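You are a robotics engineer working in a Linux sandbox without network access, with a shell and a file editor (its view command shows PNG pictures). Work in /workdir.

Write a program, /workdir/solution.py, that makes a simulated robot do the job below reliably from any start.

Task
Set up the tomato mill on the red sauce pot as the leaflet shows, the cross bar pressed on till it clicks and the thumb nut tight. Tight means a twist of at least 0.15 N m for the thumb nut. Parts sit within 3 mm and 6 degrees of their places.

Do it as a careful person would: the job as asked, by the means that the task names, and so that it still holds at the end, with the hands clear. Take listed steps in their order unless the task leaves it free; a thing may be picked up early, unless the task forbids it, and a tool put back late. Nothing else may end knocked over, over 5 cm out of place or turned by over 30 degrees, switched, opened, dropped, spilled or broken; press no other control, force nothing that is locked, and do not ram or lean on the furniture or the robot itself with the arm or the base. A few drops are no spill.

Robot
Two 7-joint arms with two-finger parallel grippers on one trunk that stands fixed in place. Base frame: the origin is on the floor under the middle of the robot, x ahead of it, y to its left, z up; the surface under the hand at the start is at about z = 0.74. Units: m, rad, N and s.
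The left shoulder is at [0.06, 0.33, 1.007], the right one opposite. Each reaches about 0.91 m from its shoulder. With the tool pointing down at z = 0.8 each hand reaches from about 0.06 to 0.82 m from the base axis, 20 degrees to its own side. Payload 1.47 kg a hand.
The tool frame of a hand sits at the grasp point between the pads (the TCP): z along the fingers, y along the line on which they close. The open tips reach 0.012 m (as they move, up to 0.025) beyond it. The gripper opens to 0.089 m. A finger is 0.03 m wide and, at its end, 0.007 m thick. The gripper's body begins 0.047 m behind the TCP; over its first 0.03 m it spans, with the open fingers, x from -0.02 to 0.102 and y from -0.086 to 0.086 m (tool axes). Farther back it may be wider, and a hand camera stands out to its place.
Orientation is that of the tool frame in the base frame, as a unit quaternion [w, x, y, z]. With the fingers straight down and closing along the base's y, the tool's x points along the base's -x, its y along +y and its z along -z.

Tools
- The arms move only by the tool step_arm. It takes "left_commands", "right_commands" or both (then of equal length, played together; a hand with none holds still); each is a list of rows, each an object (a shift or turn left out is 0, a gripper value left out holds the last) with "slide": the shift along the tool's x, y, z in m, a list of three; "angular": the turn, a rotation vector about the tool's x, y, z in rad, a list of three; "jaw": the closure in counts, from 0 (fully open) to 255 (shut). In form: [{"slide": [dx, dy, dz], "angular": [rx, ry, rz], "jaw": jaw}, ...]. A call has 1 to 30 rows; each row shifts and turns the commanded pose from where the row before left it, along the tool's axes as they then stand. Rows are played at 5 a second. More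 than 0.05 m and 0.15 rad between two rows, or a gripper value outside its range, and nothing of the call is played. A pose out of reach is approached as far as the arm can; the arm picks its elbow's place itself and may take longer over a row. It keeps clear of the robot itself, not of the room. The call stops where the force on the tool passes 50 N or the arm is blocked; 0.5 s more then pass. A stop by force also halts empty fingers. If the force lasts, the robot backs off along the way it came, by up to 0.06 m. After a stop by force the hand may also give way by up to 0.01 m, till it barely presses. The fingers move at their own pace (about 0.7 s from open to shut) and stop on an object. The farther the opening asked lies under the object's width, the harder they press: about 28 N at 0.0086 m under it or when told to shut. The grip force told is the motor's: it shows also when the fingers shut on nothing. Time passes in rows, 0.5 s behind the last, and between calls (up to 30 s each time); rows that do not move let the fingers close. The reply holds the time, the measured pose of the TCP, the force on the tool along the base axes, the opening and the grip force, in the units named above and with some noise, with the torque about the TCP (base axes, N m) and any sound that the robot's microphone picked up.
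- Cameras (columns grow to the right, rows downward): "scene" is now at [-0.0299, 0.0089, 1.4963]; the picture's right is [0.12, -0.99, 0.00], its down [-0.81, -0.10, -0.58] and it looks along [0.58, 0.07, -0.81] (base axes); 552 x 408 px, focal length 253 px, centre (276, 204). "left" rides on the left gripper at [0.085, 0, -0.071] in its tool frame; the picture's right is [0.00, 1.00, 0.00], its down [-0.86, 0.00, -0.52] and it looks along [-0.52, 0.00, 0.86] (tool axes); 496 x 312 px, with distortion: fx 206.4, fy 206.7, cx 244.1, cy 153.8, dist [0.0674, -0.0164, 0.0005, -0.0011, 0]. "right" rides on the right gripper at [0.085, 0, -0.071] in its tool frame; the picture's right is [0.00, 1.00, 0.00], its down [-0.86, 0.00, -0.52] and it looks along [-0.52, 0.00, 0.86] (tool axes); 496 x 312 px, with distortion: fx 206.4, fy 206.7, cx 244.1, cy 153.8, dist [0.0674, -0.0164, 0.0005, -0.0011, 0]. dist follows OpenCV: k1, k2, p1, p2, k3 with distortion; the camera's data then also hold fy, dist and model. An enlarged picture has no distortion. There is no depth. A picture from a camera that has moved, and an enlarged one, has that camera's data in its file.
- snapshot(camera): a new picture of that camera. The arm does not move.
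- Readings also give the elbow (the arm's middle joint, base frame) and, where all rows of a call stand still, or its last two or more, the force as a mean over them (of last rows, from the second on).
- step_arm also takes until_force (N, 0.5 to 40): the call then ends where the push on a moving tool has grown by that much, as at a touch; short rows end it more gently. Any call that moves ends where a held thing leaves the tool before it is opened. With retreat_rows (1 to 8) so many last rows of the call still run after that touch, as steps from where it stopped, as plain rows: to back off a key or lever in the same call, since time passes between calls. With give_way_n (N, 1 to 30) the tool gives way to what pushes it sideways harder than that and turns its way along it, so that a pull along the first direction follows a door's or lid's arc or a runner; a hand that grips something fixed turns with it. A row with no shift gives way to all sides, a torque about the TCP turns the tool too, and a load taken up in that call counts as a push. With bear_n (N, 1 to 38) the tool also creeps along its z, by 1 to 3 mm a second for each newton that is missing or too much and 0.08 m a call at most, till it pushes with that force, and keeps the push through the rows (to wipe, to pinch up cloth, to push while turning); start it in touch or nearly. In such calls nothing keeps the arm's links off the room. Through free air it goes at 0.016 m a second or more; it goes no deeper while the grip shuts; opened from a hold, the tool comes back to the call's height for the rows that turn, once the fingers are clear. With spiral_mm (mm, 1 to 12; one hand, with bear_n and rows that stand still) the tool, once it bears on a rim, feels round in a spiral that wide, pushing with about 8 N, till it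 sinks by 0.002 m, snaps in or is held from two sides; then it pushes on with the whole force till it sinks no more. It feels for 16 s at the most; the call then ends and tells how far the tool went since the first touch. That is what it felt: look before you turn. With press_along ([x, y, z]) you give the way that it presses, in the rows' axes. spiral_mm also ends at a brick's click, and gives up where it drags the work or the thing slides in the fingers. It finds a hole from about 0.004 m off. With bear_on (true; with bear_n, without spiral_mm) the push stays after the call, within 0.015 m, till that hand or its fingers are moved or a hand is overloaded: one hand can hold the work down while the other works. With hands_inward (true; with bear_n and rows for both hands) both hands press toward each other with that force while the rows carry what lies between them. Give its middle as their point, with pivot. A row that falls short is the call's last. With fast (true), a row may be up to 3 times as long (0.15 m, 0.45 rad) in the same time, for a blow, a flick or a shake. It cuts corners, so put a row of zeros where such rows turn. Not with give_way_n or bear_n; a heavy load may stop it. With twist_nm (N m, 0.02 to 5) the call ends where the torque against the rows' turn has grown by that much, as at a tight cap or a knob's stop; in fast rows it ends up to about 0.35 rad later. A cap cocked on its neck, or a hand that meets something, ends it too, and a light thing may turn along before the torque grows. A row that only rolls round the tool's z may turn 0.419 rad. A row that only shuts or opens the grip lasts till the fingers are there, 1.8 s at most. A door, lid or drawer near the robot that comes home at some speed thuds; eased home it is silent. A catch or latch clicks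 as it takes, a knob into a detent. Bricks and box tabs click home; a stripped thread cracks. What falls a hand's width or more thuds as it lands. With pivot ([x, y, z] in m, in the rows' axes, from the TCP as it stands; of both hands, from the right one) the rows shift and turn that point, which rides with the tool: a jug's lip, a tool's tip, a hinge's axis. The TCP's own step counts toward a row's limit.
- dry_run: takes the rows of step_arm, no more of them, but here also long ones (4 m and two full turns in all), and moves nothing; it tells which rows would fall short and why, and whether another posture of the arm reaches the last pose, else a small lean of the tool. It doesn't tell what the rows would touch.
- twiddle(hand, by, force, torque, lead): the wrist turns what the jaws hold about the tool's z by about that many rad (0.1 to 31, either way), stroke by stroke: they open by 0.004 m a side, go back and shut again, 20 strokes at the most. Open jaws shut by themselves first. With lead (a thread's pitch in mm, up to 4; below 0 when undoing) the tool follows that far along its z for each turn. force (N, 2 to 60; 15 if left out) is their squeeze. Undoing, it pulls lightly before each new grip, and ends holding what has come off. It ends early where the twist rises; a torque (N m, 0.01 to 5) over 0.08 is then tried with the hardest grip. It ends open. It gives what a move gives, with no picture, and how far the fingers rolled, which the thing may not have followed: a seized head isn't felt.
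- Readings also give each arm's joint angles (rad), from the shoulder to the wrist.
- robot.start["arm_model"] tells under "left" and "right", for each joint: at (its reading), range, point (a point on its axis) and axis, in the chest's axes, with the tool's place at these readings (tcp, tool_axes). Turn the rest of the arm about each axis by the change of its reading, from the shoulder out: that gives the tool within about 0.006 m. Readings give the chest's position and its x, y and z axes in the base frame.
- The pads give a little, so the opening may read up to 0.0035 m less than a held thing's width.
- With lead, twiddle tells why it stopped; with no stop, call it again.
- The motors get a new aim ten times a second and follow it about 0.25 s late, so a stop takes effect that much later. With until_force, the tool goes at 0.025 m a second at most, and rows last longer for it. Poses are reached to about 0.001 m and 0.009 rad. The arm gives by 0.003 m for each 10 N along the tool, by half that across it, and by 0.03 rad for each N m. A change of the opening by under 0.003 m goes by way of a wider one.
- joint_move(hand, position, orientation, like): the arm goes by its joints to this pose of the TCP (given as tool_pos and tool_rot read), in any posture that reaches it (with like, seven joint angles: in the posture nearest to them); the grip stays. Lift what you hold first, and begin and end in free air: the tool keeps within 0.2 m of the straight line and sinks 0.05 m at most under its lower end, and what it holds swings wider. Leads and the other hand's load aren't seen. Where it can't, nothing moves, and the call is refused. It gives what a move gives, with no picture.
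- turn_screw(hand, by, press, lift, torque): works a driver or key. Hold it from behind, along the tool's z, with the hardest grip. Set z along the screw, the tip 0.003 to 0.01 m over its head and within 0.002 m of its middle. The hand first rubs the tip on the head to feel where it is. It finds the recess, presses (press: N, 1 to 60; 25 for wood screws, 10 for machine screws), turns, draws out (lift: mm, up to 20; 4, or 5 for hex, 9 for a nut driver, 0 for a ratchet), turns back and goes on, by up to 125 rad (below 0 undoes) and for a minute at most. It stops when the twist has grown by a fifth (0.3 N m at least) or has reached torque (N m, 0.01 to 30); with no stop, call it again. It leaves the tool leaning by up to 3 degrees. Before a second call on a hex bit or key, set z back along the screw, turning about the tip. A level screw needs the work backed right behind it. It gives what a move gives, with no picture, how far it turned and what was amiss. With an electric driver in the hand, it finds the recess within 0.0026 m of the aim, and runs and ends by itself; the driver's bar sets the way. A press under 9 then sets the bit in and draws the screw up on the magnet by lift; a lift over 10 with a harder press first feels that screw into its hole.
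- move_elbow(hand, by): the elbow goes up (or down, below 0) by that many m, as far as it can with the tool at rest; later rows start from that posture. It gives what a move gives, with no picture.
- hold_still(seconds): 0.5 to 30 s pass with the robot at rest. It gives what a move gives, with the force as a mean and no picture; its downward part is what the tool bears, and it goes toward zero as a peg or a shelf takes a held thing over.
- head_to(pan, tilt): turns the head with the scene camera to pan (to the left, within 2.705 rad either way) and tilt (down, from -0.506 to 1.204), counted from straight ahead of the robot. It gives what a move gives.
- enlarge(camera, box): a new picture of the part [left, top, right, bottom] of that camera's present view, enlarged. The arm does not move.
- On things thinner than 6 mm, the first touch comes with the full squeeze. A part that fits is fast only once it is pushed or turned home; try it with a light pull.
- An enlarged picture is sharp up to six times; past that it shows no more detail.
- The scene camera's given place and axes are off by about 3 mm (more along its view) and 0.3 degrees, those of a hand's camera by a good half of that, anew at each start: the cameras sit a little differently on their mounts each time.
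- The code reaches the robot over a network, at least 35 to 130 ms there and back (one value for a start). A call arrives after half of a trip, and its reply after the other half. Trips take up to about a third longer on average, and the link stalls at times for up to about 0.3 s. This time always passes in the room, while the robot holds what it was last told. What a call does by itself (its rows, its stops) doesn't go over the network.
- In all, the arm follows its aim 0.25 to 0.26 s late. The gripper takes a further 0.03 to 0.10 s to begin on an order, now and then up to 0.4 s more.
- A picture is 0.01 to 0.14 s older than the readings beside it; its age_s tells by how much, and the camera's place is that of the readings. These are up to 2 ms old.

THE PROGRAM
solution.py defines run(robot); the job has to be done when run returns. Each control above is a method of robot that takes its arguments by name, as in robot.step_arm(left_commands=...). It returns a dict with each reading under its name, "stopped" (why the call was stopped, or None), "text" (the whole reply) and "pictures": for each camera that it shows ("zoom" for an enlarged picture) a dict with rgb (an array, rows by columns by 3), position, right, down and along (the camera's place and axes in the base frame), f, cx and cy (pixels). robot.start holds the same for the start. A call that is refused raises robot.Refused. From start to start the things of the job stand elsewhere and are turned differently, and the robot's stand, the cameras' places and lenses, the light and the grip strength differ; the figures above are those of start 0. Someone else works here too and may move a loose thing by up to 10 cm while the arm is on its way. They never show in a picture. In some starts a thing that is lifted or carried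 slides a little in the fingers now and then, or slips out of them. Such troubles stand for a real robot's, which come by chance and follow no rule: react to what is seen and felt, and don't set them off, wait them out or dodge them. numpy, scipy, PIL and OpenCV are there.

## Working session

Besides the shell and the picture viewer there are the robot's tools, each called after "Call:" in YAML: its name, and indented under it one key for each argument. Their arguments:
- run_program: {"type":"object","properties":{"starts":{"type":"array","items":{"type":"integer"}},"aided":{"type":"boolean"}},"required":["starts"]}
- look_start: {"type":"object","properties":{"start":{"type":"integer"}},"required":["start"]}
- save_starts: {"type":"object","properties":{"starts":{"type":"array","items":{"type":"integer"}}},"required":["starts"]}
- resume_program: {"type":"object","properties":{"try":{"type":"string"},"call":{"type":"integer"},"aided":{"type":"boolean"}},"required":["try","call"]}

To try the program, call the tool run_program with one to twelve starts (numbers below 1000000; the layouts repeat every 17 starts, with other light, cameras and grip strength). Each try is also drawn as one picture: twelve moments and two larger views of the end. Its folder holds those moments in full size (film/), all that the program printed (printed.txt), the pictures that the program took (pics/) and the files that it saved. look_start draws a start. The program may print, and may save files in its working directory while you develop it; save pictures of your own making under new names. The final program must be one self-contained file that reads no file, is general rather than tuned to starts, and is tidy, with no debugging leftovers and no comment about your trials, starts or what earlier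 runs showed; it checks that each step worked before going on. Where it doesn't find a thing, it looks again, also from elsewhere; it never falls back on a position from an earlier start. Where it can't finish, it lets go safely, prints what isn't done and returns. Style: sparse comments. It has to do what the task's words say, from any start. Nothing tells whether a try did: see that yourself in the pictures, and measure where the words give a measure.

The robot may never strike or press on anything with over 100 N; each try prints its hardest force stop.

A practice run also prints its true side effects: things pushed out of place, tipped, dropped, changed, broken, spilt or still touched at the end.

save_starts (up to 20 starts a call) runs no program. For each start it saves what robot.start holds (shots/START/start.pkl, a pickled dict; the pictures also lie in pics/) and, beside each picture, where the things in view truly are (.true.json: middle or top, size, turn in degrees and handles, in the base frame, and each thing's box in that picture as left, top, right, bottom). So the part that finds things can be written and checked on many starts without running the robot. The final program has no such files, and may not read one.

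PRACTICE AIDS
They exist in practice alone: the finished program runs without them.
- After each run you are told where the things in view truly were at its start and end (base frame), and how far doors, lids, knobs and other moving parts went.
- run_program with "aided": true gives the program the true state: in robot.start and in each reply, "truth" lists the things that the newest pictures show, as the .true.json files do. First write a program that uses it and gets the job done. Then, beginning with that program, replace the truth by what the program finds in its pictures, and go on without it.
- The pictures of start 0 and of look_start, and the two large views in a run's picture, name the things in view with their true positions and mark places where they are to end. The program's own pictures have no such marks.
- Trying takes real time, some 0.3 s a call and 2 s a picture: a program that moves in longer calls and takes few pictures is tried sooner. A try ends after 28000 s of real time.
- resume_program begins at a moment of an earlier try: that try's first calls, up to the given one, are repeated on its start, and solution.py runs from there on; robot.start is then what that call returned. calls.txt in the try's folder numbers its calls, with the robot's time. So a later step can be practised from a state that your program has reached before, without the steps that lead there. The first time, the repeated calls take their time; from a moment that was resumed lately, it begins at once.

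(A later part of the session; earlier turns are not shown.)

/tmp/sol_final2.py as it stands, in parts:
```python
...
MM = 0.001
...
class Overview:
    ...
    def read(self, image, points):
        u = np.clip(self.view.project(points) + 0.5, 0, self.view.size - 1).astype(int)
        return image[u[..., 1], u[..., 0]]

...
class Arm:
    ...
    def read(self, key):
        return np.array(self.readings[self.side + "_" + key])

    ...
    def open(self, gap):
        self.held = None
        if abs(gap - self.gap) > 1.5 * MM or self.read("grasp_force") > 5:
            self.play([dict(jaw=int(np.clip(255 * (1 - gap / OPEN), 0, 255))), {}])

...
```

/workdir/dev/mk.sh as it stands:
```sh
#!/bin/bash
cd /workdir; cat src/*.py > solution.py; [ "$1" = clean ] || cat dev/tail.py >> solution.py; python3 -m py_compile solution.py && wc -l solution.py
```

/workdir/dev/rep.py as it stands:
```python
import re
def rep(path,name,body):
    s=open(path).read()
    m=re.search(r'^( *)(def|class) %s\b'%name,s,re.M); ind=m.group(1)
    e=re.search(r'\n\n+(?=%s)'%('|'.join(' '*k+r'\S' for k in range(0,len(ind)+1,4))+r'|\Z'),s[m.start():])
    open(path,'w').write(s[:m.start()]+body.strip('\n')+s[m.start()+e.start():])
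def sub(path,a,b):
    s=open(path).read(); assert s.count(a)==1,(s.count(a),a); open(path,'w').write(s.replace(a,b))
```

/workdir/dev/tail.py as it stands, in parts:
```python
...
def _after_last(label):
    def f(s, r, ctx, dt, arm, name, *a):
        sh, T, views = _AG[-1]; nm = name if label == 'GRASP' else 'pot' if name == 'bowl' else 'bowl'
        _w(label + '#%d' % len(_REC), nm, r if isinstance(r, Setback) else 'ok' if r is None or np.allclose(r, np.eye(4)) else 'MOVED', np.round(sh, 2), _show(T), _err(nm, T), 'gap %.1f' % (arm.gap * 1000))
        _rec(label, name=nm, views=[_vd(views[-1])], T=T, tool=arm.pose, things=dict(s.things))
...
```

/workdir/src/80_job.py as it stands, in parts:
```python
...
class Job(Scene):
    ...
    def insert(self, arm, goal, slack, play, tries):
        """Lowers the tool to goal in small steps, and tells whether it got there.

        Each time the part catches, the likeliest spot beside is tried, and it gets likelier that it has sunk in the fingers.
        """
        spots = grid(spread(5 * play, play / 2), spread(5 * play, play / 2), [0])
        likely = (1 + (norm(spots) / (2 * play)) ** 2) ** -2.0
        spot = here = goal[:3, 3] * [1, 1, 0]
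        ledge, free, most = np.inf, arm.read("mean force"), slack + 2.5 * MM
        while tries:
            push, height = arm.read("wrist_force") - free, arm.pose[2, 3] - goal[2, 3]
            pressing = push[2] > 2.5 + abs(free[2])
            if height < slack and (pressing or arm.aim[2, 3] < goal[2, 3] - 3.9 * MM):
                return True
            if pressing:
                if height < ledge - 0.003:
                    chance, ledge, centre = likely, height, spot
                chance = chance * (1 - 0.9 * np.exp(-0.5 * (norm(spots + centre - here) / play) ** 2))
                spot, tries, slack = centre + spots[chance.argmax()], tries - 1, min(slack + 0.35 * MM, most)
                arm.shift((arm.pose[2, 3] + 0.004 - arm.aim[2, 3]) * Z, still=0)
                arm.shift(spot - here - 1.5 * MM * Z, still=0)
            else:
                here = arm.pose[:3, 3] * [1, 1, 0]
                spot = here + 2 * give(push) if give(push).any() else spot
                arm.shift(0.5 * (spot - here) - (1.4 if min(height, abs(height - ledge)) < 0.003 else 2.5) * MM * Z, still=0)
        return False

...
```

Call:
resume_program:
  try: "048_start336"
  call: 178
  aided: true

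```text
start 336: the program crashed; ended at 358 s after 22 calls; force stops 0; side effects: mill disc is still touched; picture: runs/052_start336/film.png
truly, at the start (base frame, m): sauce pot middle [0.65, -0.028, 0.79], turned -95.0 degrees; mill bowl middle [0.562, 0.317, 0.788], turned -136.0 degrees; sieve disc middle [0.359, -0.106, 0.751], turned -16.0 degrees; mill paddle middle [0.493, -0.52, 0.8], turned -80.0 degrees; coil spring middle [0.657, -0.312, 0.769], turned -106.0 degrees; mill crank middle [0.486, -0.255, 0.765], turned -158.0 degrees; cross bar middle [0.345, -0.396, 0.744], turned -9.0 degrees; thumb nut middle [0.478, -0.091, 0.75], turned -143.0 degrees; drying board middle [0.654, -0.313, 0.754], turned -123.0 degrees
truly, at the end (base frame, m): sauce pot middle [0.65, -0.028, 0.79], turned -95.0 degrees; mill bowl middle [0.656, 0.025, 0.852], turned -5.0 degrees; sieve disc middle [0.488, -0.187, 0.751], turned 103.0 degrees; mill paddle middle [0.493, -0.52, 0.8], turned -80.0 degrees; coil spring middle [0.657, -0.312, 0.769], turned -106.0 degrees; mill crank middle [0.49, -0.264, 0.765], turned -168.0 degrees; cross bar middle [0.345, -0.396, 0.744], turned -9.0 degrees; thumb nut middle [0.505, 0.06, 0.75], turned -163.0 degrees; drying board middle [0.654, -0.313, 0.754], turned -123.0 degrees
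Traceback (most recent call last):
  File "solution.py", line 2247, in run
    job.first_overview = job.from_head(); job.right.mount[:] = np.array([1.1, -2, 0, -1.2, -1.3, -3.5]) / 1000; job.fetch(job.right, "disc")
                                                                                                                ~~~~~~~~~^^^^^^^^^^^^^^^^^^^
  File "solution.py", line 1767, in fetch
    if not any(move(hand, arm, name, views) for move in (self.flip_disc, self.relay) for hand in (arm, self.other(arm))):
           ~~~^^^^^^^^^^^^^^^^^^^^^^^^^^^^^^^^^^^^^^^^^^^^^^^^^^^^^^^^^^^^^^^^^^^^^^^^^^^^^^^^^^^^^^^^^^^^^^^^^^^^^^^^^^
  File "solution.py", line 1767, in <genexpr>
    if not any(move(hand, arm, name, views) for move in (self.flip_disc, self.relay) for hand in (arm, self.other(arm))):
               ~~~~^^^^^^^^^^^^^^^^^^^^^^^^
  File "solution.py", line 1739, in flip_disc
    self.grasp(hand, name, views, T, grasp, width, options[i][2], q, least=0.1)
    ~~~~~~~~~~^^^^^^^^^^^^^^^^^^^^^^^^^^^^^^^^^^^^^^^^^^^^^^^^^^^^^^^^^^^^^^^^^
  File "solution.py", line 2142, in g
    if after: after(self, r, ctx, time.process_time() - t, *a, **k)
              ~~~~~^^^^^^^^^^^^^^^^^^^^^^^^^^^^^^^^^^^^^^^^^^^^^^^^
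TypeError: _after_last.<locals>.f() got an unexpected keyword argument 'least'
```

```bash
cut -c1-220 /workdir/runs/052_start336/log.txt
```

```text
    #1 head_to r t338.6 p[299.7, -310.0, 1300.1] F[0.0, 0.2, 0.1] M[0.0, -0.03, -0.03] gap 0.1 q3 -0.00 
    #11 joint_move r t344.2 p[455.3, -195.6, 870.0] F[0.4, -1.2, -0.2] M[-0.02, 0.03, -0.01] gap 0.1 q3 0.04 
    #13 joint_move r t347.1 p[452.6, -207.6, 867.6] F[0.5, -0.1, -0.2] M[-0.01, 0.0, 0.0] gap 0.1 q3 0.00 
347 MATCH#0 disc ok [0.01 0.08] (486.9,-186.4,758.9) y-90.8 l0.2 ERR(0.9,-0.5,18.7) dy0.0 tilt180 cpu0 
347 HOLDS disc False 0 cpu0
    #15 step_arm r t350.3 p[452.8, -207.2, 868.0] F[0.0, 0.5, 0.5] M[0.01, 0.0, 0.03] gap 26.9 q3 0.00 
    #16 joint_move r t352.4 p[400.3, -126.1, 828.5] F[0.1, -0.2, 0.2] M[-0.01, 0.0, 0.01] gap 26.9 q3 0.14 
    #18 step_arm r t353.4 p[395.2, -131.8, 827.8] F[0.5, 0.2, 0.3] M[-0.01, -0.03, -0.03] gap 26.9 q3 0.13 
    #19 step_arm r t357.1 p[434.0, -156.0, 774.5] F[0.1, 0.4, -0.4] M[-0.05, -0.01, -0.01] gap 26.9 q3 -0.06 
    #20 step_arm r t358.3 p[435.3, -155.1, 779.4] F[-0.8, 0.2, 8.1] M[-0.31, -0.41, -0.04] gap 12.8 q3 -0.06 
```

```bash
cd /workdir; sed -i 's/    def f(s, r, ctx, dt, arm, name, \*a):/    def f(s, r, ctx, dt, arm, name, *a, **k):/' dev/tail.py; python3 dev/res.py /tmp/st336.pkl $((336%17)) 'job.first_overview = job.from_head(); job.right.mount[:] = np.array([1.1, -2, 0, -1.2, -1.3, -3.5]) / 1000; job.fetch(job.right, "disc")'; python3 -m py_compile solution.py
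```

```text
(no output)
```

Call:
resume_program:
  try: "048_start336"
  call: 178
  aided: true

```text
start 336: the program ran to its end; ended at 394 s after 41 calls; force stops 0; side effects: mill disc is still touched; picture: runs/053_start336/film.png
truly, at the start (base frame, m): sauce pot middle [0.65, -0.028, 0.79], turned -95.0 degrees; mill bowl middle [0.562, 0.317, 0.788], turned -136.0 degrees; sieve disc middle [0.359, -0.106, 0.751], turned -16.0 degrees; mill paddle middle [0.493, -0.52, 0.8], turned -80.0 degrees; coil spring middle [0.657, -0.312, 0.769], turned -106.0 degrees; mill crank middle [0.486, -0.255, 0.765], turned -158.0 degrees; cross bar middle [0.345, -0.396, 0.744], turned -9.0 degrees; thumb nut middle [0.478, -0.091, 0.75], turned -143.0 degrees; drying board middle [0.654, -0.313, 0.754], turned -123.0 degrees
truly, at the end (base frame, m): sauce pot middle [0.65, -0.028, 0.79], turned -95.0 degrees; mill bowl middle [0.656, 0.025, 0.852], turned -5.0 degrees; sieve disc middle [0.372, -0.042, 0.781], turned -63.0 degrees; mill paddle middle [0.493, -0.52, 0.8], turned -80.0 degrees; mill crank middle [0.49, -0.264, 0.765], turned -168.0 degrees; cross bar middle [0.345, -0.396, 0.744], turned -9.0 degrees; thumb nut middle [0.505, 0.06, 0.75], turned -163.0 degrees; drying board middle [0.654, -0.313, 0.754], turned -123.0 degrees
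```

```bash
cut -c1-250 /workdir/runs/053_start336/log.txt | tail -n +6
```

```text
    #15 step_arm r t349.7 p[453.5, -207.0, 868.5] F[-0.3, 0.2, 0.3] M[0.03, -0.02, -0.03] gap 26.9 q3 0.06 
    #16 joint_move r t352.7 p[381.7, -180.4, 828.3] F[-0.8, 1.2, -0.2] M[0.0, -0.01, 0.01] gap 26.9 q3 0.04 
    #18 step_arm r t353.6 p[381.7, -176.9, 828.4] F[0.1, 0.0, -0.4] M[0.02, 0.01, 0.01] gap 26.9 q3 0.06 
    #19 step_arm r t357.2 p[425.8, -181.0, 774.8] F[0.1, 0.4, -0.4] M[-0.05, -0.01, -0.01] gap 26.9 q3 0.02 
    #20 step_arm r t358.4 p[427.4, -180.7, 780.2] F[-1.9, 0.4, 8.4] M[-0.07, -0.46, -0.01] gap 12.8 q3 0.03 
358 GRASP#1 disc ok [0.9  0.91 0.91] (486.8,-186.5,762.0) y85.4 l180.0 ERR(0.8,-0.5,-0.0) dy0.0 tilt180 gap 12.8
    #21 step_arm r t363.7 p[426.4, -181.0, 884.6] F[1.0, 0.0, -1.9] M[-0.03, 0.07, 0.03] gap 2.7 q3 -0.00 
364 -- set_aside call 21
    #22 joint_move r t367.7 p[349.5, -69.3, 949.5] F[0.0, 0.6, -0.8] M[-0.09, 0.03, 0.0] gap 3.4 q3 0.02 
    #23 joint_move r t368.9 p[354.5, -68.0, 905.9] F[0.0, -1.2, -2.3] M[0.01, 0.04, 0.01] gap 2.6 q3 -0.05 
    #24 step_arm r t371.7 p[353.9, -67.2, 860.4] F[-0.2, -0.1, -1.3] M[-0.05, 0.04, 0.0] gap 3.0 q3 -0.26 
    #25 step_arm r t375.1 p[355.5, -66.5, 846.4] F[0.2, -1.8, 0.2] M[-0.03, 0.04, 0.02] gap 2.7 q3 -0.44 ["stopped in row 14 (right hand): the force on the tool changed by as much as was asked; the commanded pose now lies on the row's line, as far al
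    #26 step_arm r t376.3 p[355.5, -66.4, 846.3] F[-0.4, -0.1, -0.1] M[0.03, -0.03, 0.0] gap 13.0 q3 -0.44 
    #27 step_arm r t378.3 p[327.6, -95.2, 902.5] F[0.7, 0.6, 0.3] M[0.01, 0.0, -0.02] gap 13.0 q3 0.01 
    #28 joint_move r t380.1 p[349.5, -39.5, 869.3] F[-0.8, -0.2, -0.1] M[0.02, 0.0, -0.02] gap 13.0 q3 0.03 
    #30 joint_move r t382.9 p[341.5, -31.0, 866.7] F[-0.4, -0.1, -0.5] M[-0.03, -0.04, 0.04] gap 13.0 q3 -0.06 
383 MATCH#2 disc ok [0.74 0.7 ] (373.6,-41.6,740.1) y-0.9 l0.0 ERR(0.6,0.3,0.0) dy0.0 tilt0 cpu0 
383 PLAN disc  tilt 0 pitch 0 yaw 50 gap 28 q [ 0.74  0.06  0.    2.38  0.    0.71 -0.13] cpu0
    #32 step_arm r t384.8 p[341.6, -31.2, 866.7] F[0.5, -0.3, 0.1] M[0.04, 0.01, 0.01] gap 28.2 q3 -0.06 
    #33 joint_move r t386.2 p[373.8, -41.3, 838.9] F[0.7, -0.1, -0.6] M[0.0, 0.04, 0.0] gap 28.2 q3 -0.14 
    #35 step_arm r t387.2 p[373.6, -41.3, 839.2] F[0.7, -0.2, 0.5] M[-0.04, 0.01, 0.0] gap 28.2 q3 -0.14 
    #36 step_arm r t390.8 p[373.2, -41.3, 769.6] F[-0.3, -0.7, -0.7] M[-0.02, 0.03, 0.0] gap 28.2 q3 -0.11 
    #37 step_arm r t392.2 p[373.2, -41.4, 769.6] F[-0.1, 0.8, 0.0] M[0.01, 0.05, -0.05] gap 14.1 q3 -0.11 
392 GRASP#3 disc ok [0.9  0.8  0.82] (373.6,-41.7,740.1) y0.1 l0.0 ERR(0.6,0.3,0.1) dy0.0 tilt0 gap 14.1
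    #38 step_arm r t394.2 p[372.5, -41.7, 799.4] F[-0.3, 0.8, -1.6] M[0.01, 0.05, 0.01] gap 14.1 q3 -0.12 
394 HAND#4 disc ok [0.79, 0.79, 0.79, 0.79] d [-0.   0.1  0. ] [-0.1 -0.1  0. ] (372.5,-41.9,769.9) y0.1 l0.2 ERR(0.5,0.2,-0.3) dy0.0 tilt0 cpu0
```

```bash
cd /workdir; python3 - <<'E'
exec(open('dev/rep.py').read())
J='src/80_job.py'
sub(J,'''        Each time the part catches, the likeliest spot beside is tried, and it gets likelier that it has sunk in the fingers.
''','''        Each time the part catches, the likeliest spot beside is tried. The nut's slack grows with that,
        as the camera hardly shows how far it has sunk in the fingers.
''')
sub(J,'''arm.read("mean force"), slack + 2.5 * MM
''','''arm.read("mean force"), slack + 2.5 * MM * (arm.held == "nut")
''')
E
dev/mk.sh clean; awk 'length>130' solution.py; python3 -m pyflakes solution.py 2>&1 | head; md5sum solution.py; cp solution.py /tmp/sol_final3.py; diff /tmp/sol_final2.py solution.py
```

```text
2091 solution.py
python3.13: No module named pyflakes
3b88661e01203c6b50131fbbe0b67224  solution.py
587,588c587,589
<         rests, step = dict(bowl=(keeled, 4), paddle=(tipped(116, 8), 10), disc=(tipped(160), 20), bar=(tipped(90), 3),
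<                            crank=(tipped(90, 2) + [rot(155 * DEG * Y)], 8), nut=(tipped(180), 360)).get(name, ([], 360))
---
>         rests, step = dict(bowl=(keeled, 4), paddle=(tipped(116, 8) + tipped(92, 8), 10), bar=(tipped(90), 3),
>                            disc=(tipped(160) + tipped(180), 20), crank=(tipped(90, 2) + [rot(155 * DEG * Y)], 8),
>                            nut=(tipped(180), 360)).get(name, ([], 360))
633a635
>         self.log = log
655a658,666
>     def note_changes(self, earlier):
>         """Takes whatever has appeared since an earlier overview for metal, since that can mirror the wood."""
>         if norm((self.view.pose - earlier.view.pose)[:3, 3]) < 0.005:
>             before = cv2.resize(earlier.log, self.light.shape[::-1])
>             change = ramp(abs(self.log - before).max(2), 0.08, 0.2) * ((norm(self.log) > norm(before)) | (self.free == 0))
>             change = cv2.morphologyEx(change, cv2.MORPH_OPEN, disk(3))
>             self.colours[..., METAL] = np.maximum(self.colours[..., METAL], change)
>             self.free[change > 0.9] = 1
> 
1187c1198
<         self.things, self.fitted, self.setbacks = {}, [], 0
---
>         self.things, self.fitted, self.setbacks, self.first_overview = {}, [], 0, None
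1260c1271
<         overview = self.from_head()
---
>         overview = self.first_overview = self.from_head()
1294a1306
>         overview.note_changes(self.first_overview)
1583c1595
<     def grasp(self, arm, name, views, T, grasp, width, gap, q):
---
>     def grasp(self, arm, name, views, T, grasp, width, gap, q, least=0.6):
1603c1615
<         if not 0.6 * width < arm.gap < width + 0.004:
---
>         if not least * width < arm.gap < width + 0.004:
1707a1720,1747
>     def flip_disc(self, hand, arm, name, views):
>         """Lets that hand turn an upside-down disc over; tells whether it could.
> 
>         Its raised rim is pinched aslant, and it swings in line with the pads as it is lifted.
>         """
>         T, bite, options, details = self.things[name], 0.012, [], []
>         if name != "disc" or lean(T) < 2:
>             return False
>         goals, obstacles = self.rests(arm, name, rot(55 * DEG * X), 3), self.obstacles(name)
>         for angle, skew, flip in product(around(32), np.array([20, 30, 40, 50]) * DEG, around(2)):
>             rim, width = spin(angle) @ frame([0.058, 0, 0.0015]), bite * np.tan(skew) + 0.003 / np.cos(skew)
>             fingers = frame((TIP - bite) * X, np.c_[-Y, Z, -X]) @ spin(flip)
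>             P = T @ rim @ spin(skew, Y) @ frame(-bite * np.tan(skew) / 2 * Z) @ fingers
>             options.append((5 * abs(P[2, 0]) + 3 * skew, [P @ frame(-0.07 * Z), P, shifted(P, 0.11 * Z)], width + 0.008))
>             details.append((inv(P) @ T, width, inv(frame([0, 0.058, 0.0015]) @ spin(TURN / 4) @ fingers)))
>         for _, i, q in hand.choose(options, obstacles, 8):
>             grasp, width, hanging = details[i]
>             if self.setting(hand, hanging, 0.003, goals, 0.06, obstacles):
>                 self.use(hand)
>                 self.grasp(hand, name, views, T, grasp, width, options[i][2], q, least=0.1)
>                 hand.grasp, hand.width = hanging, MM
>                 hand.shift(0.11 * Z, step=0.005)
>                 hand.taken = hand.aim, hand.read("joint angles")
>                 self.set_aside(hand, goals)
>                 self.things[name] = frame([*self.things[name][:2, 3], TABLE])
>                 return True
>         return False
> 
1727c1767
<             if not any(self.relay(hand, arm, name, views) for hand in (arm, self.other(arm))):
---
>             if not any(move(hand, arm, name, views) for move in (self.flip_disc, self.relay) for hand in (arm, self.other(arm))):
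1735c1775,1776
<         Each time the part catches, the likeliest spot beside is tried.
---
>         Each time the part catches, the likeliest spot beside is tried. The nut's slack grows with that,
>         as the camera hardly shows how far it has sunk in the fingers.
1740c1781
<         ledge, free = np.inf, arm.read("mean force")
---
>         ledge, free, most = np.inf, arm.read("mean force"), slack + 2.5 * MM * (arm.held == "nut")
1750c1791
<                 spot, tries = centre + spots[chance.argmax()], tries - 1
---
>                 spot, tries, slack = centre + spots[chance.argmax()], tries - 1, min(slack + 0.35 * MM, most)
1758a1800,1807
>     def withdraw(self, arm, height):
>         """Lifts the held part off the mill, and tells whether it came away; if it has taken hold, it is set down again."""
>         start = arm.pose
>         if arm.shift((height - arm.aim[2, 3]) * Z, step=0.005, until_force=4 if arm.held == "nut" else 12):
>             return True
>         arm.slide(shifted(start, -0.003 * Z), step=0.002, until_force=12)
>         return False
> 
1829c1878
<             if self.insert(arm, tool(0), slack, play, tries):
---
>             if self.insert(arm, tool(0), slack, play, tries) or not self.withdraw(arm, tool(rise)[2, 3]):
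1831d1879
<             arm.shift((tool(rise)[2, 3] - arm.aim[2, 3]) * Z, step=0.005)
```

```bash
cd /workdir; md5sum solution.py /tmp/sol_final3.py; ls runs | tail -4
```

```text
3b88661e01203c6b50131fbbe0b67224  solution.py
3b88661e01203c6b50131fbbe0b67224  /tmp/sol_final3.py
050_start330
051_start336
052_start336
053_start336
```

Call:
run_program:
  starts: [341,342,343,344,345,346,347,348,349,350]

```text
start 341: the program ran to its end; ended at 858 s after 503 calls; force stops 0; side effects: none; picture: runs/054_start341/film.png
truly, at the start (base frame, m): sauce pot middle [0.664, 0.075, 0.79], turned -1.0 degrees; mill bowl middle [0.618, 0.382, 0.788], turned -3.0 degrees; sieve disc middle [0.422, -0.063, 0.751], turned 69.0 degrees; mill paddle middle [0.573, -0.414, 0.8], turned -94.0 degrees; coil spring middle [0.758, -0.271, 0.769], turned -108.0 degrees; mill crank middle [0.643, -0.192, 0.765], turned -1.0 degrees; cross bar middle [0.578, -0.361, 0.744], turned -26.0 degrees; thumb nut middle [0.629, -0.101, 0.75], turned -59.0 degrees; drying board middle [0.767, -0.163, 0.754], turned -90.0 degrees
truly, at the end (base frame, m): sauce pot middle [0.602, 0.046, 0.79], turned 0.0 degrees; mill bowl middle [0.55, 0.046, 0.852], turned 90.0 degrees; sieve disc middle [0.603, 0.047, 0.819], turned 100.0 degrees; mill paddle middle [0.603, 0.047, 0.871], turned 130.0 degrees; coil spring middle [0.603, 0.047, 0.871], turned 94.0 degrees; mill crank middle [0.572, 0.075, 0.931], turned 137.0 degrees; cross bar middle [0.603, 0.046, 0.892], turned 90.0 degrees; thumb nut middle [0.602, 0.047, 0.928], turned -26.0 degrees
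setback: the bowl slipped out of the hand
setback: the paddle slipped out of the hand
The mill is set up.

start 342: the program ran to its end; ended at 765 s after 456 calls; force stops 0; side effects: none; picture: runs/054_start342/film.png
truly, at the start (base frame, m): sauce pot middle [0.61, 0.08, 0.79], turned 0.0 degrees; mill bowl middle [0.629, 0.387, 0.788], turned -48.0 degrees; sieve disc middle [0.551, -0.104, 0.751], turned 21.0 degrees; mill paddle middle [0.654, -0.38, 0.8], turned -128.0 degrees; coil spring middle [0.781, -0.213, 0.757], turned -88.0 degrees; mill crank middle [0.5, -0.256, 0.765], turned 111.0 degrees; cross bar middle [0.49, -0.361, 0.744], turned 0.0 degrees; thumb nut middle [0.585, -0.257, 0.75], turned 55.0 degrees; drying board middle [0.685, -0.185, 0.754], turned -90.0 degrees
truly, at the end (base frame, m): sauce pot middle [0.585, 0.072, 0.79], turned 1.0 degrees; mill bowl middle [0.534, 0.07, 0.852], turned 91.0 degrees; sieve disc middle [0.587, 0.07, 0.819], turned 0.0 degrees; mill paddle middle [0.587, 0.071, 0.872], turned -80.0 degrees; coil spring middle [0.586, 0.071, 0.871], turned -86.0 degrees; mill crank middle [0.575, 0.112, 0.93], turned 106.0 degrees; cross bar middle [0.586, 0.071, 0.892], turned 91.0 degrees; thumb nut middle [0.586, 0.072, 0.928], turned -58.0 degrees
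setback: the hand did not get hold of the pot
the pot is not where it was expected: looking further
The mill is set up.

start 343: the program ran to its end; ended at 1208 s after 611 calls; force stops 0; side effects: none; picture: runs/054_start343/film.png
truly, at the start (base frame, m): sauce pot middle [0.616, 0.065, 0.79], turned -3.0 degrees; mill bowl middle [0.673, 0.363, 0.788], turned -55.0 degrees; sieve disc middle [0.528, -0.174, 0.751], turned 13.0 degrees; mill paddle middle [0.648, -0.401, 0.8], turned -93.0 degrees; coil spring middle [0.73, -0.092, 0.757], turned 43.0 degrees; mill crank middle [0.424, -0.035, 0.765], turned 85.0 degrees; cross bar middle [0.632, -0.466, 0.744], turned -16.0 degrees; thumb nut middle [0.783, -0.338, 0.75], turned -44.0 degrees
truly, at the end (base frame, m): sauce pot middle [0.641, -0.024, 0.79], turned -3.0 degrees; mill bowl middle [0.588, -0.021, 0.852], turned 87.0 degrees; sieve disc middle [0.641, -0.023, 0.819], turned -109.0 degrees; mill paddle middle [0.641, -0.024, 0.871], turned -91.0 degrees; coil spring middle [0.73, -0.092, 0.757], turned 43.0 degrees; mill crank middle [0.424, -0.035, 0.765], turned 85.0 degrees; cross bar middle [0.632, -0.466, 0.744], turned -16.0 degrees; thumb nut middle [0.783, -0.338, 0.75], turned -44.0 degrees
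the pot is not where it was expected: looking further
setback: the spring lies where the hand cannot get at it
the spring is not where it was expected: looking further
setback: the spring is nowhere to be seen
the spring is not where it was expected: looking further
setback: the spring is nowhere to be seen
the spring is not where it was expected: looking further
the spring is not where it was expected: looking further
setback: the spring is nowhere to be seen
the spring is not where it was expected: looking further
setback: the spring is nowhere to be seen
the spring is not where it was expected: looking further
setback: the spring is nowhere to be seen
the spring is not where it was expected: looking further
setback: the spring is nowhere to be seen
the spring is not where it was expected: looking further
setback: the spring is nowhere to be seen
the spring is not where it was expected: looking further
setback: the spring is nowhere to be seen
the spring is not where it was expected: looking further
setback: the spring is nowhere to be seen
Not done: fit the spring, fit the bar, fit the crank, fit the nut, tighten the nut, centre the mill

start 344: the program ran to its end; ended at 747 s after 428 calls; force stops 0; side effects: none; picture: runs/054_start344/film.png
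truly, at the start (base frame, m): sauce pot middle [0.579, 0.031, 0.79], turned 1.0 degrees; mill bowl middle [0.474, 0.352, 0.788], turned 25.0 degrees; sieve disc middle [0.442, -0.164, 0.751], turned -44.0 degrees; mill paddle middle [0.582, -0.494, 0.801], turned 22.0 degrees; coil spring middle [0.726, -0.334, 0.757], turned -17.0 degrees; mill crank middle [0.464, -0.32, 0.765], turned 56.0 degrees; cross bar middle [0.527, -0.424, 0.744], turned -14.0 degrees; thumb nut middle [0.36, -0.021, 0.75], turned -124.0 degrees; drying board middle [0.635, -0.235, 0.754], turned -90.0 degrees
truly, at the end (base frame, m): sauce pot middle [0.579, 0.031, 0.79], turned 1.0 degrees; mill bowl middle [0.527, 0.031, 0.852], turned 91.0 degrees; sieve disc middle [0.58, 0.031, 0.819], turned -120.0 degrees; mill paddle middle [0.579, 0.032, 0.871], turned 134.0 degrees; coil spring middle [0.578, 0.031, 0.871], turned 81.0 degrees; mill crank middle [0.547, 0.059, 0.93], turned 139.0 degrees; cross bar middle [0.579, 0.031, 0.892], turned 91.0 degrees; thumb nut middle [0.578, 0.032, 0.928], turned 152.0 degrees
setback: the bar slipped out of the hand
The mill is set up.

start 345: the program ran to its end; ended at 774 s after 469 calls; force stops 0; side effects: none; picture: runs/054_start345/film.png
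truly, at the start (base frame, m): sauce pot middle [0.63, 0.08, 0.79], turned -7.0 degrees; mill bowl middle [0.503, 0.406, 0.788], turned 28.0 degrees; sieve disc middle [0.421, -0.124, 0.751], turned 177.0 degrees; mill paddle middle [0.598, -0.361, 0.801], turned -143.0 degrees; coil spring middle [0.603, -0.064, 0.757], turned -97.0 degrees; mill crank middle [0.565, -0.135, 0.765], turned 155.0 degrees; cross bar middle [0.568, -0.406, 0.744], turned -33.0 degrees; thumb nut middle [0.465, -0.229, 0.75], turned -76.0 degrees; drying board middle [0.685, -0.185, 0.754], turned -90.0 degrees
truly, at the end (base frame, m): sauce pot middle [0.579, 0.078, 0.79], turned -8.0 degrees; mill bowl middle [0.528, 0.084, 0.852], turned 81.0 degrees; sieve disc middle [0.581, 0.076, 0.819], turned -166.0 degrees; mill paddle middle [0.579, 0.076, 0.872], turned -135.0 degrees; coil spring middle [0.58, 0.076, 0.871], turned -163.0 degrees; mill crank middle [0.546, 0.103, 0.93], turned 141.0 degrees; cross bar middle [0.579, 0.076, 0.892], turned -99.0 degrees; thumb nut middle [0.578, 0.077, 0.928], turned 141.0 degrees
setback: the hand did not get hold of the nut
the nut is not where it was expected: looking further
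The mill is set up.

start 346: the program ran to its end; ended at 801 s after 567 calls; force stops 0; side effects: none; picture: runs/054_start346/film.png
truly, at the start (base frame, m): sauce pot middle [0.554, -0.029, 0.79], turned -1.0 degrees; mill bowl middle [0.503, 0.296, 0.788], turned -123.0 degrees; sieve disc middle [0.489, -0.217, 0.751], turned -33.0 degrees; mill paddle middle [0.625, -0.427, 0.8], turned -166.0 degrees; coil spring middle [0.676, -0.145, 0.757], turned 6.0 degrees; mill crank middle [0.476, -0.414, 0.765], turned -113.0 degrees; cross bar middle [0.537, -0.542, 0.744], turned 179.0 degrees; thumb nut middle [0.286, -0.394, 0.75], turned 163.0 degrees; tomato mill leaflet middle [0.839, 0.022, 0.873], turned -93.0 degrees; drying board middle [0.649, -0.289, 0.754], turned -96.0 degrees
truly, at the end (base frame, m): sauce pot middle [0.554, -0.029, 0.79], turned -1.0 degrees; mill bowl middle [0.5, -0.027, 0.852], turned 89.0 degrees; sieve disc middle [0.552, -0.027, 0.819], turned 7.0 degrees; mill paddle middle [0.553, -0.028, 0.872], turned -123.0 degrees; coil spring middle [0.554, -0.028, 0.871], turned 60.0 degrees; mill crank middle [0.59, -0.051, 0.926], turned -33.0 degrees; cross bar middle [0.553, -0.027, 0.892], turned -91.0 degrees; thumb nut middle [0.304, 0.142, 0.752], turned -139.0 degrees
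setback: the hand did not get hold of the disc
the disc is not where it was expected: looking further
setback: the disc slipped out of the hand
setback: the bar slipped out of the hand
setback: the crank slipped out of the hand
setback: the nut does not sit well in the hand
setback: the right arm did not get where it was sent
setback: the right arm did not get where it was sent
setback: the right arm did not get where it was sent
setback: the right arm did not get where it was sent
setback: the right arm did not get where it was sent
setback: the right arm did not get where it was sent
setback: the right arm did not get where it was sent
setback: the right arm did not get where it was sent
setback: the right arm did not get where it was sent
Not done: fit the nut, tighten the nut, centre the mill

start 347: the program ran to its end; ended at 721 s after 430 calls; force stops 0; side effects: none; picture: runs/054_start347/film.png
truly, at the start (base frame, m): sauce pot middle [0.571, 0.041, 0.79], turned -4.0 degrees; mill bowl middle [0.661, 0.352, 0.788], turned -50.0 degrees; sieve disc middle [0.367, -0.194, 0.751], turned 66.0 degrees; mill paddle middle [0.344, -0.374, 0.801], turned -60.0 degrees; coil spring middle [0.528, -0.086, 0.757], turned -158.0 degrees; mill crank middle [0.697, -0.436, 0.765], turned 138.0 degrees; cross bar middle [0.487, -0.386, 0.744], turned 10.0 degrees; thumb nut middle [0.805, -0.043, 0.75], turned -124.0 degrees; drying board middle [0.685, -0.235, 0.754], turned -90.0 degrees
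truly, at the end (base frame, m): sauce pot middle [0.571, 0.041, 0.79], turned -4.0 degrees; mill bowl middle [0.519, 0.044, 0.852], turned 86.0 degrees; sieve disc middle [0.572, 0.04, 0.819], turned 34.0 degrees; mill paddle middle [0.571, 0.041, 0.872], turned -63.0 degrees; coil spring middle [0.571, 0.041, 0.871], turned -163.0 degrees; mill crank middle [0.547, 0.076, 0.93], turned 124.0 degrees; cross bar middle [0.571, 0.04, 0.892], turned 86.0 degrees; thumb nut middle [0.57, 0.042, 0.928], turned 137.0 degrees
The mill is set up.

start 348: the program ran to its end; ended at 783 s after 444 calls; force stops 0; side effects: none; picture: runs/054_start348/film.png
truly, at the start (base frame, m): sauce pot middle [0.56, 0.08, 0.79], turned 0.0 degrees; mill bowl middle [0.568, 0.362, 0.788], turned 107.0 degrees; sieve disc middle [0.321, -0.035, 0.751], turned 87.0 degrees; mill paddle middle [0.714, -0.102, 0.8], turned -87.0 degrees; coil spring middle [0.585, -0.319, 0.748], turned 6.0 degrees; mill crank middle [0.376, -0.43, 0.765], turned 156.0 degrees; cross bar middle [0.527, -0.352, 0.744], turned 1.0 degrees; thumb nut middle [0.331, -0.206, 0.75], turned -146.0 degrees; drying board middle [0.619, -0.193, 0.754], turned -95.0 degrees
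truly, at the end (base frame, m): sauce pot middle [0.56, 0.08, 0.79], turned 0.0 degrees; mill bowl middle [0.508, 0.08, 0.852], turned 90.0 degrees; sieve disc middle [0.56, 0.08, 0.819], turned 81.0 degrees; mill paddle middle [0.56, 0.08, 0.871], turned -136.0 degrees; coil spring middle [0.56, 0.081, 0.871], turned -124.0 degrees; mill crank middle [0.527, 0.107, 0.93], turned 141.0 degrees; cross bar middle [0.56, 0.08, 0.892], turned 90.0 degrees; thumb nut middle [0.559, 0.081, 0.928], turned 52.0 degrees
setback: the spring is not where it was expected
The mill is set up.

start 349: the program ran to its end; ended at 801 s after 442 calls; force stops 0; side effects: none; picture: runs/054_start349/film.png
truly, at the start (base frame, m): sauce pot middle [0.686, -0.107, 0.79], turned -5.0 degrees; mill bowl middle [0.691, 0.161, 0.788], turned -84.0 degrees; sieve disc middle [0.564, -0.305, 0.751], turned -16.0 degrees; mill paddle middle [0.724, -0.577, 0.8], turned 94.0 degrees; coil spring middle [0.546, -0.56, 0.757], turned -168.0 degrees; mill crank middle [0.61, -0.458, 0.765], turned -108.0 degrees; cross bar middle [0.579, -0.619, 0.744], turned -9.0 degrees; thumb nut middle [0.724, -0.241, 0.75], turned -67.0 degrees
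truly, at the end (base frame, m): sauce pot middle [0.686, -0.107, 0.79], turned -5.0 degrees; mill bowl middle [0.634, -0.103, 0.852], turned 85.0 degrees; sieve disc middle [0.688, -0.108, 0.819], turned 43.0 degrees; mill paddle middle [0.687, -0.107, 0.872], turned 42.0 degrees; coil spring middle [0.686, -0.107, 0.871], turned 149.0 degrees; mill crank middle [0.654, -0.08, 0.93], turned 139.0 degrees; cross bar middle [0.687, -0.108, 0.892], turned 84.0 degrees; thumb nut middle [0.685, -0.107, 0.928], turned 76.0 degrees
The mill is set up.

start 350: the program ran to its end; ended at 767 s after 489 calls; force stops 0; side effects: none; picture: runs/054_start350/film.png
truly, at the start (base frame, m): sauce pot middle [0.459, 0.029, 0.79], turned -171.0 degrees; mill bowl middle [0.608, 0.337, 0.788], turned -67.0 degrees; sieve disc middle [0.368, -0.165, 0.751], turned 103.0 degrees; mill paddle middle [0.731, -0.277, 0.801], turned -147.0 degrees; coil spring middle [0.527, -0.545, 0.757], turned 64.0 degrees; mill crank middle [0.411, -0.334, 0.765], turned -161.0 degrees; cross bar middle [0.359, -0.451, 0.744], turned 171.0 degrees; thumb nut middle [0.497, -0.255, 0.75], turned -174.0 degrees; drying board middle [0.635, -0.258, 0.754], turned -71.0 degrees
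truly, at the end (base frame, m): sauce pot middle [0.459, 0.029, 0.79], turned -171.0 degrees; mill bowl middle [0.407, 0.021, 0.852], turned 99.0 degrees; sieve disc middle [0.461, 0.029, 0.819], turned 78.0 degrees; mill paddle middle [0.46, 0.03, 0.872], turned 133.0 degrees; coil spring middle [0.46, 0.03, 0.871], turned -6.0 degrees; mill crank middle [0.428, 0.057, 0.93], turned 138.0 degrees; cross bar middle [0.459, 0.029, 0.892], turned -81.0 degrees; thumb nut middle [0.458, 0.03, 0.928], turned -35.0 degrees
setback: the hand did not get hold of the disc
the disc is not where it was expected: looking further
The mill is set up.
```

View /workdir/runs/054_start343/film.png

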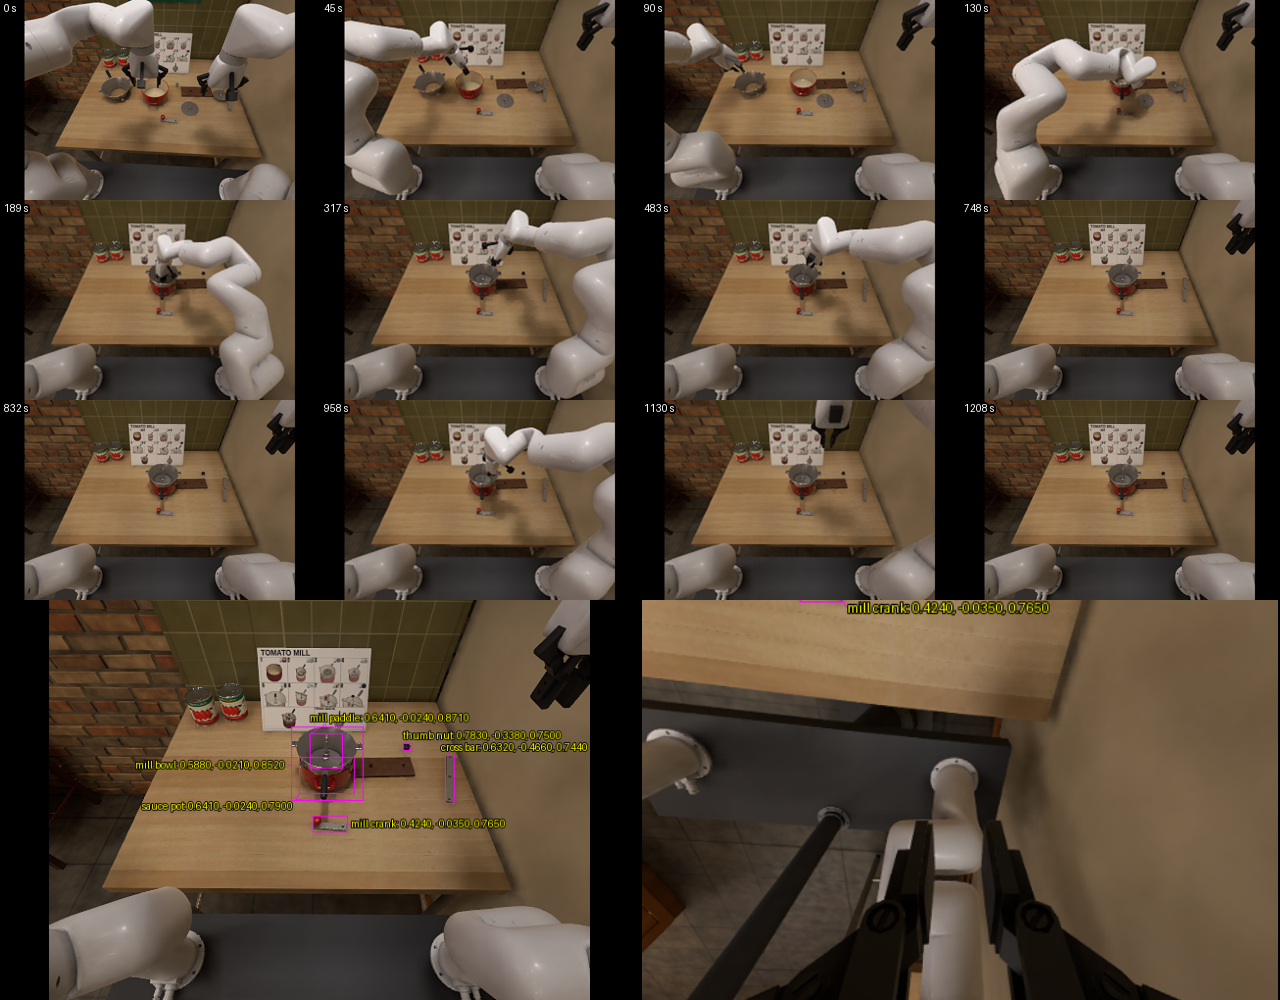

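View /workdir/runs/054_start346/film.png

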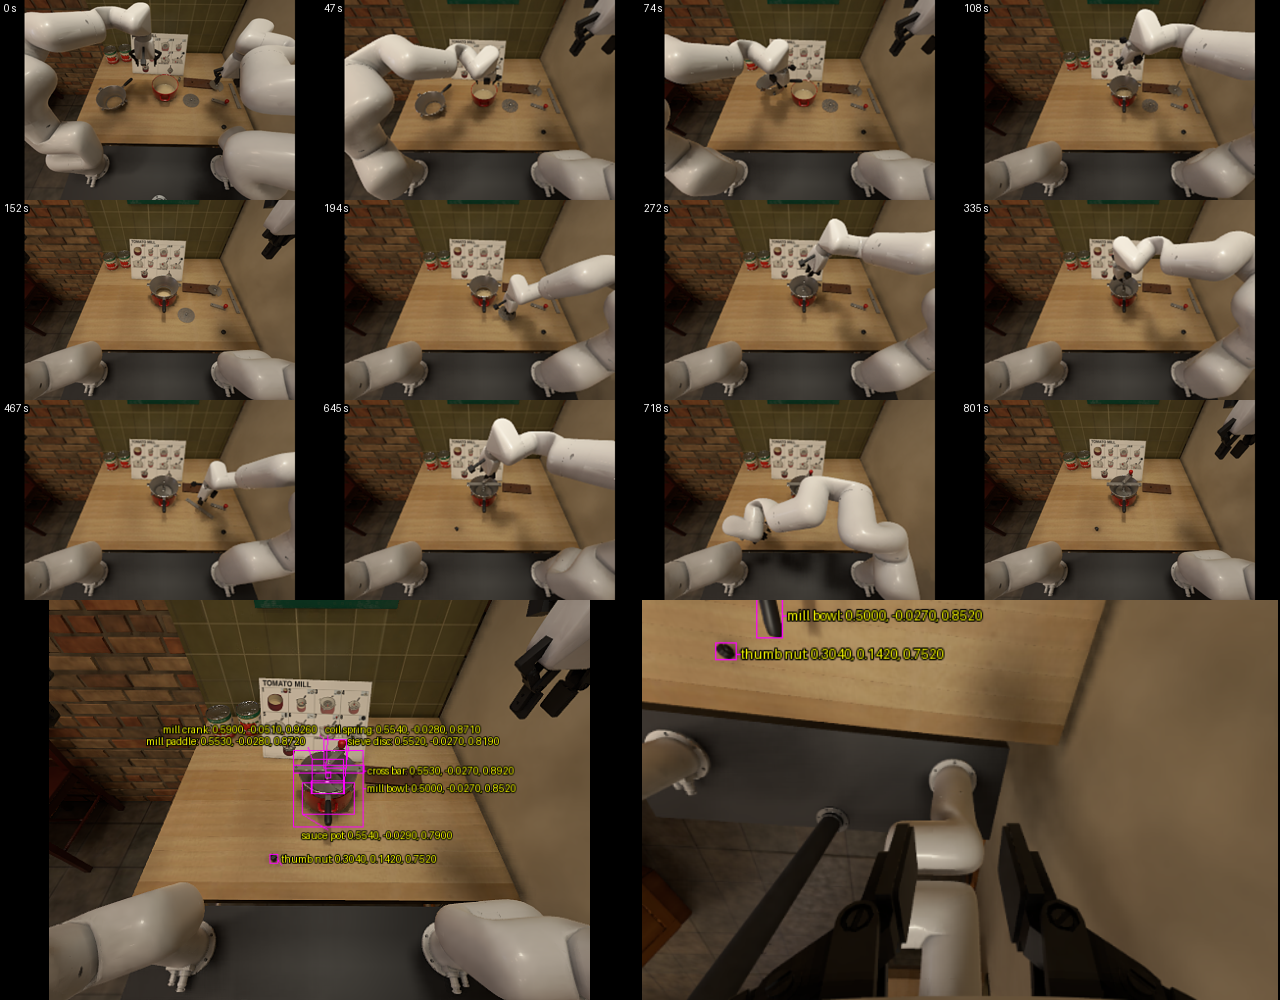

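```bash
cd /workdir; tail -n 105 runs/054_start346/calls.txt | tr '\n' '|'; echo; ls runs/054_start346/pics | grep png | tail -22 | tr '\n' ' '; echo;  ls runs/054_start343/pics | grep png | tr '\n' ' ' | sed 's/_zoom.png//g' | cut -c1-700
```

```text
430 600.8 s joint_move|431 600.9 s enlarge|432 604.5 s joint_move|433 607.9 s joint_move|434 608.0 s enlarge|435 609.8 s step_arm|436 611.2 s joint_move|437 611.3 s enlarge|438 612.1 s step_arm|439 615.9 s step_arm|440 617.1 s step_arm|441 619.1 s step_arm|442 619.2 s enlarge|443 622.2 s joint_move|444 622.3 s enlarge|445 622.7 s enlarge|446 624.3 s step_arm|447 626.8 s joint_move|448 628.5 s joint_move|449 631.3 s step_arm|450 635.3 s step_arm|451 636.5 s step_arm|452 638.5 s step_arm|453 641.7 s joint_move|454 641.8 s enlarge|455 644.6 s joint_move|456 644.7 s enlarge|457 648.7 s joint_move|458 648.8 s enlarge|459 648.9 s enlarge|460 653.2 s joint_move|461 653.3 s enlarge|462 653.4 s enlarge|463 656.3 s joint_move|464 656.4 s enlarge|465 659.3 s joint_move|466 659.4 s enlarge|467 661.6 s joint_move|468 661.6 s enlarge|469 664.4 s joint_move|470 664.5 s enlarge|471 666.5 s step_arm|472 668.2 s joint_move|473 672.6 s step_arm|474 676.8 s joint_move|475 676.9 s enlarge|476 680.8 s joint_move|477 680.9 s enlarge|478 683.8 s joint_move|479 685.1 s joint_move|480 689.4 s step_arm|481 690.8 s joint_move|482 690.9 s enlarge|483 694.0 s joint_move|484 696.8 s joint_move|485 696.9 s enlarge|486 698.7 s joint_move|487 701.3 s joint_move|488 705.8 s step_arm|489 708.7 s joint_move|490 708.8 s enlarge|491 711.5 s joint_move|492 711.6 s enlarge|493 713.2 s step_arm|494 714.5 s joint_move|495 717.5 s joint_move|496 722.0 s step_arm|497 724.2 s joint_move|498 724.4 s enlarge|499 727.7 s joint_move|500 727.8 s enlarge|501 729.5 s step_arm|502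 731.1 s joint_move|503 732.3 s joint_move|504 736.6 s step_arm|505 739.0 s joint_move|506 739.0 s enlarge|507 741.8 s joint_move|508 745.1 s joint_move|509 745.2 s enlarge|510 749.7 s joint_move|511 754.1 s step_arm|512 756.9 s joint_move|513 759.4 s joint_move|514 759.5 s enlarge|515 762.2 s joint_move|516 764.7 s joint_move|517 764.8 s enlarge|518 766.4 s step_arm|519 768.5 s joint_move|520 773.0 s step_arm|521 775.3 s joint_move|522 775.4 s enlarge|523 777.5 s joint_move|524 777.6 s enlarge|525 779.3 s step_arm|526 780.8 s joint_move|527 786.0 s step_arm|528 787.9 s joint_move|529 788.0 s enlarge|530 790.7 s joint_move|531 790.8 s enlarge|532 792.8 s joint_move|533 797.2 s step_arm|534 800.7 s joint_move|
507_zoom.png 508_zoom.png 510_zoom.png 512_zoom.png 514_zoom.png 516_zoom.png 525_zoom.png 528_zoom.png 537_zoom.png 540_zoom.png 548_zoom.png 550_zoom.png 560_zoom.png 562_zoom.png 572_zoom.png 575_zoom.png 584_zoom.png 587_zoom.png 596_zoom.png 598_zoom.png 607_zoom.png 609_zoom.png 
000_left.png 000_right.png 000_scene.png 005_scene.png 006 007 008 009 010 011 012 013 016 020 022 025 027 030 032 036 050 052 056_scene.png 057 058 059 060 061 062 063 064 066 069 071 074 078 084 089 090 094 109 111 115 117 120 122 126 128 131 137 142 143 146 158 159 162 163 165 167 171 176 180 181 184 204 206 209 211 213 217 221_scene.png 222 223 224 225 226 227 228 229 231 233 235 238 240 242 245 246 247 249 250 251 253 254 255 258_scene.png 259 260 261 262 263 264 265 266 268 270 273 276 279 282 285 286 287 289 290 291 293 294 295 298_scene.png 299 300 301 302 303 304 305 306 308 311 314 317 319 322 325 327 331 346 348 350 353_scene.png 354 355 356 357 358 359 360 361 363 366 368 371 373
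```

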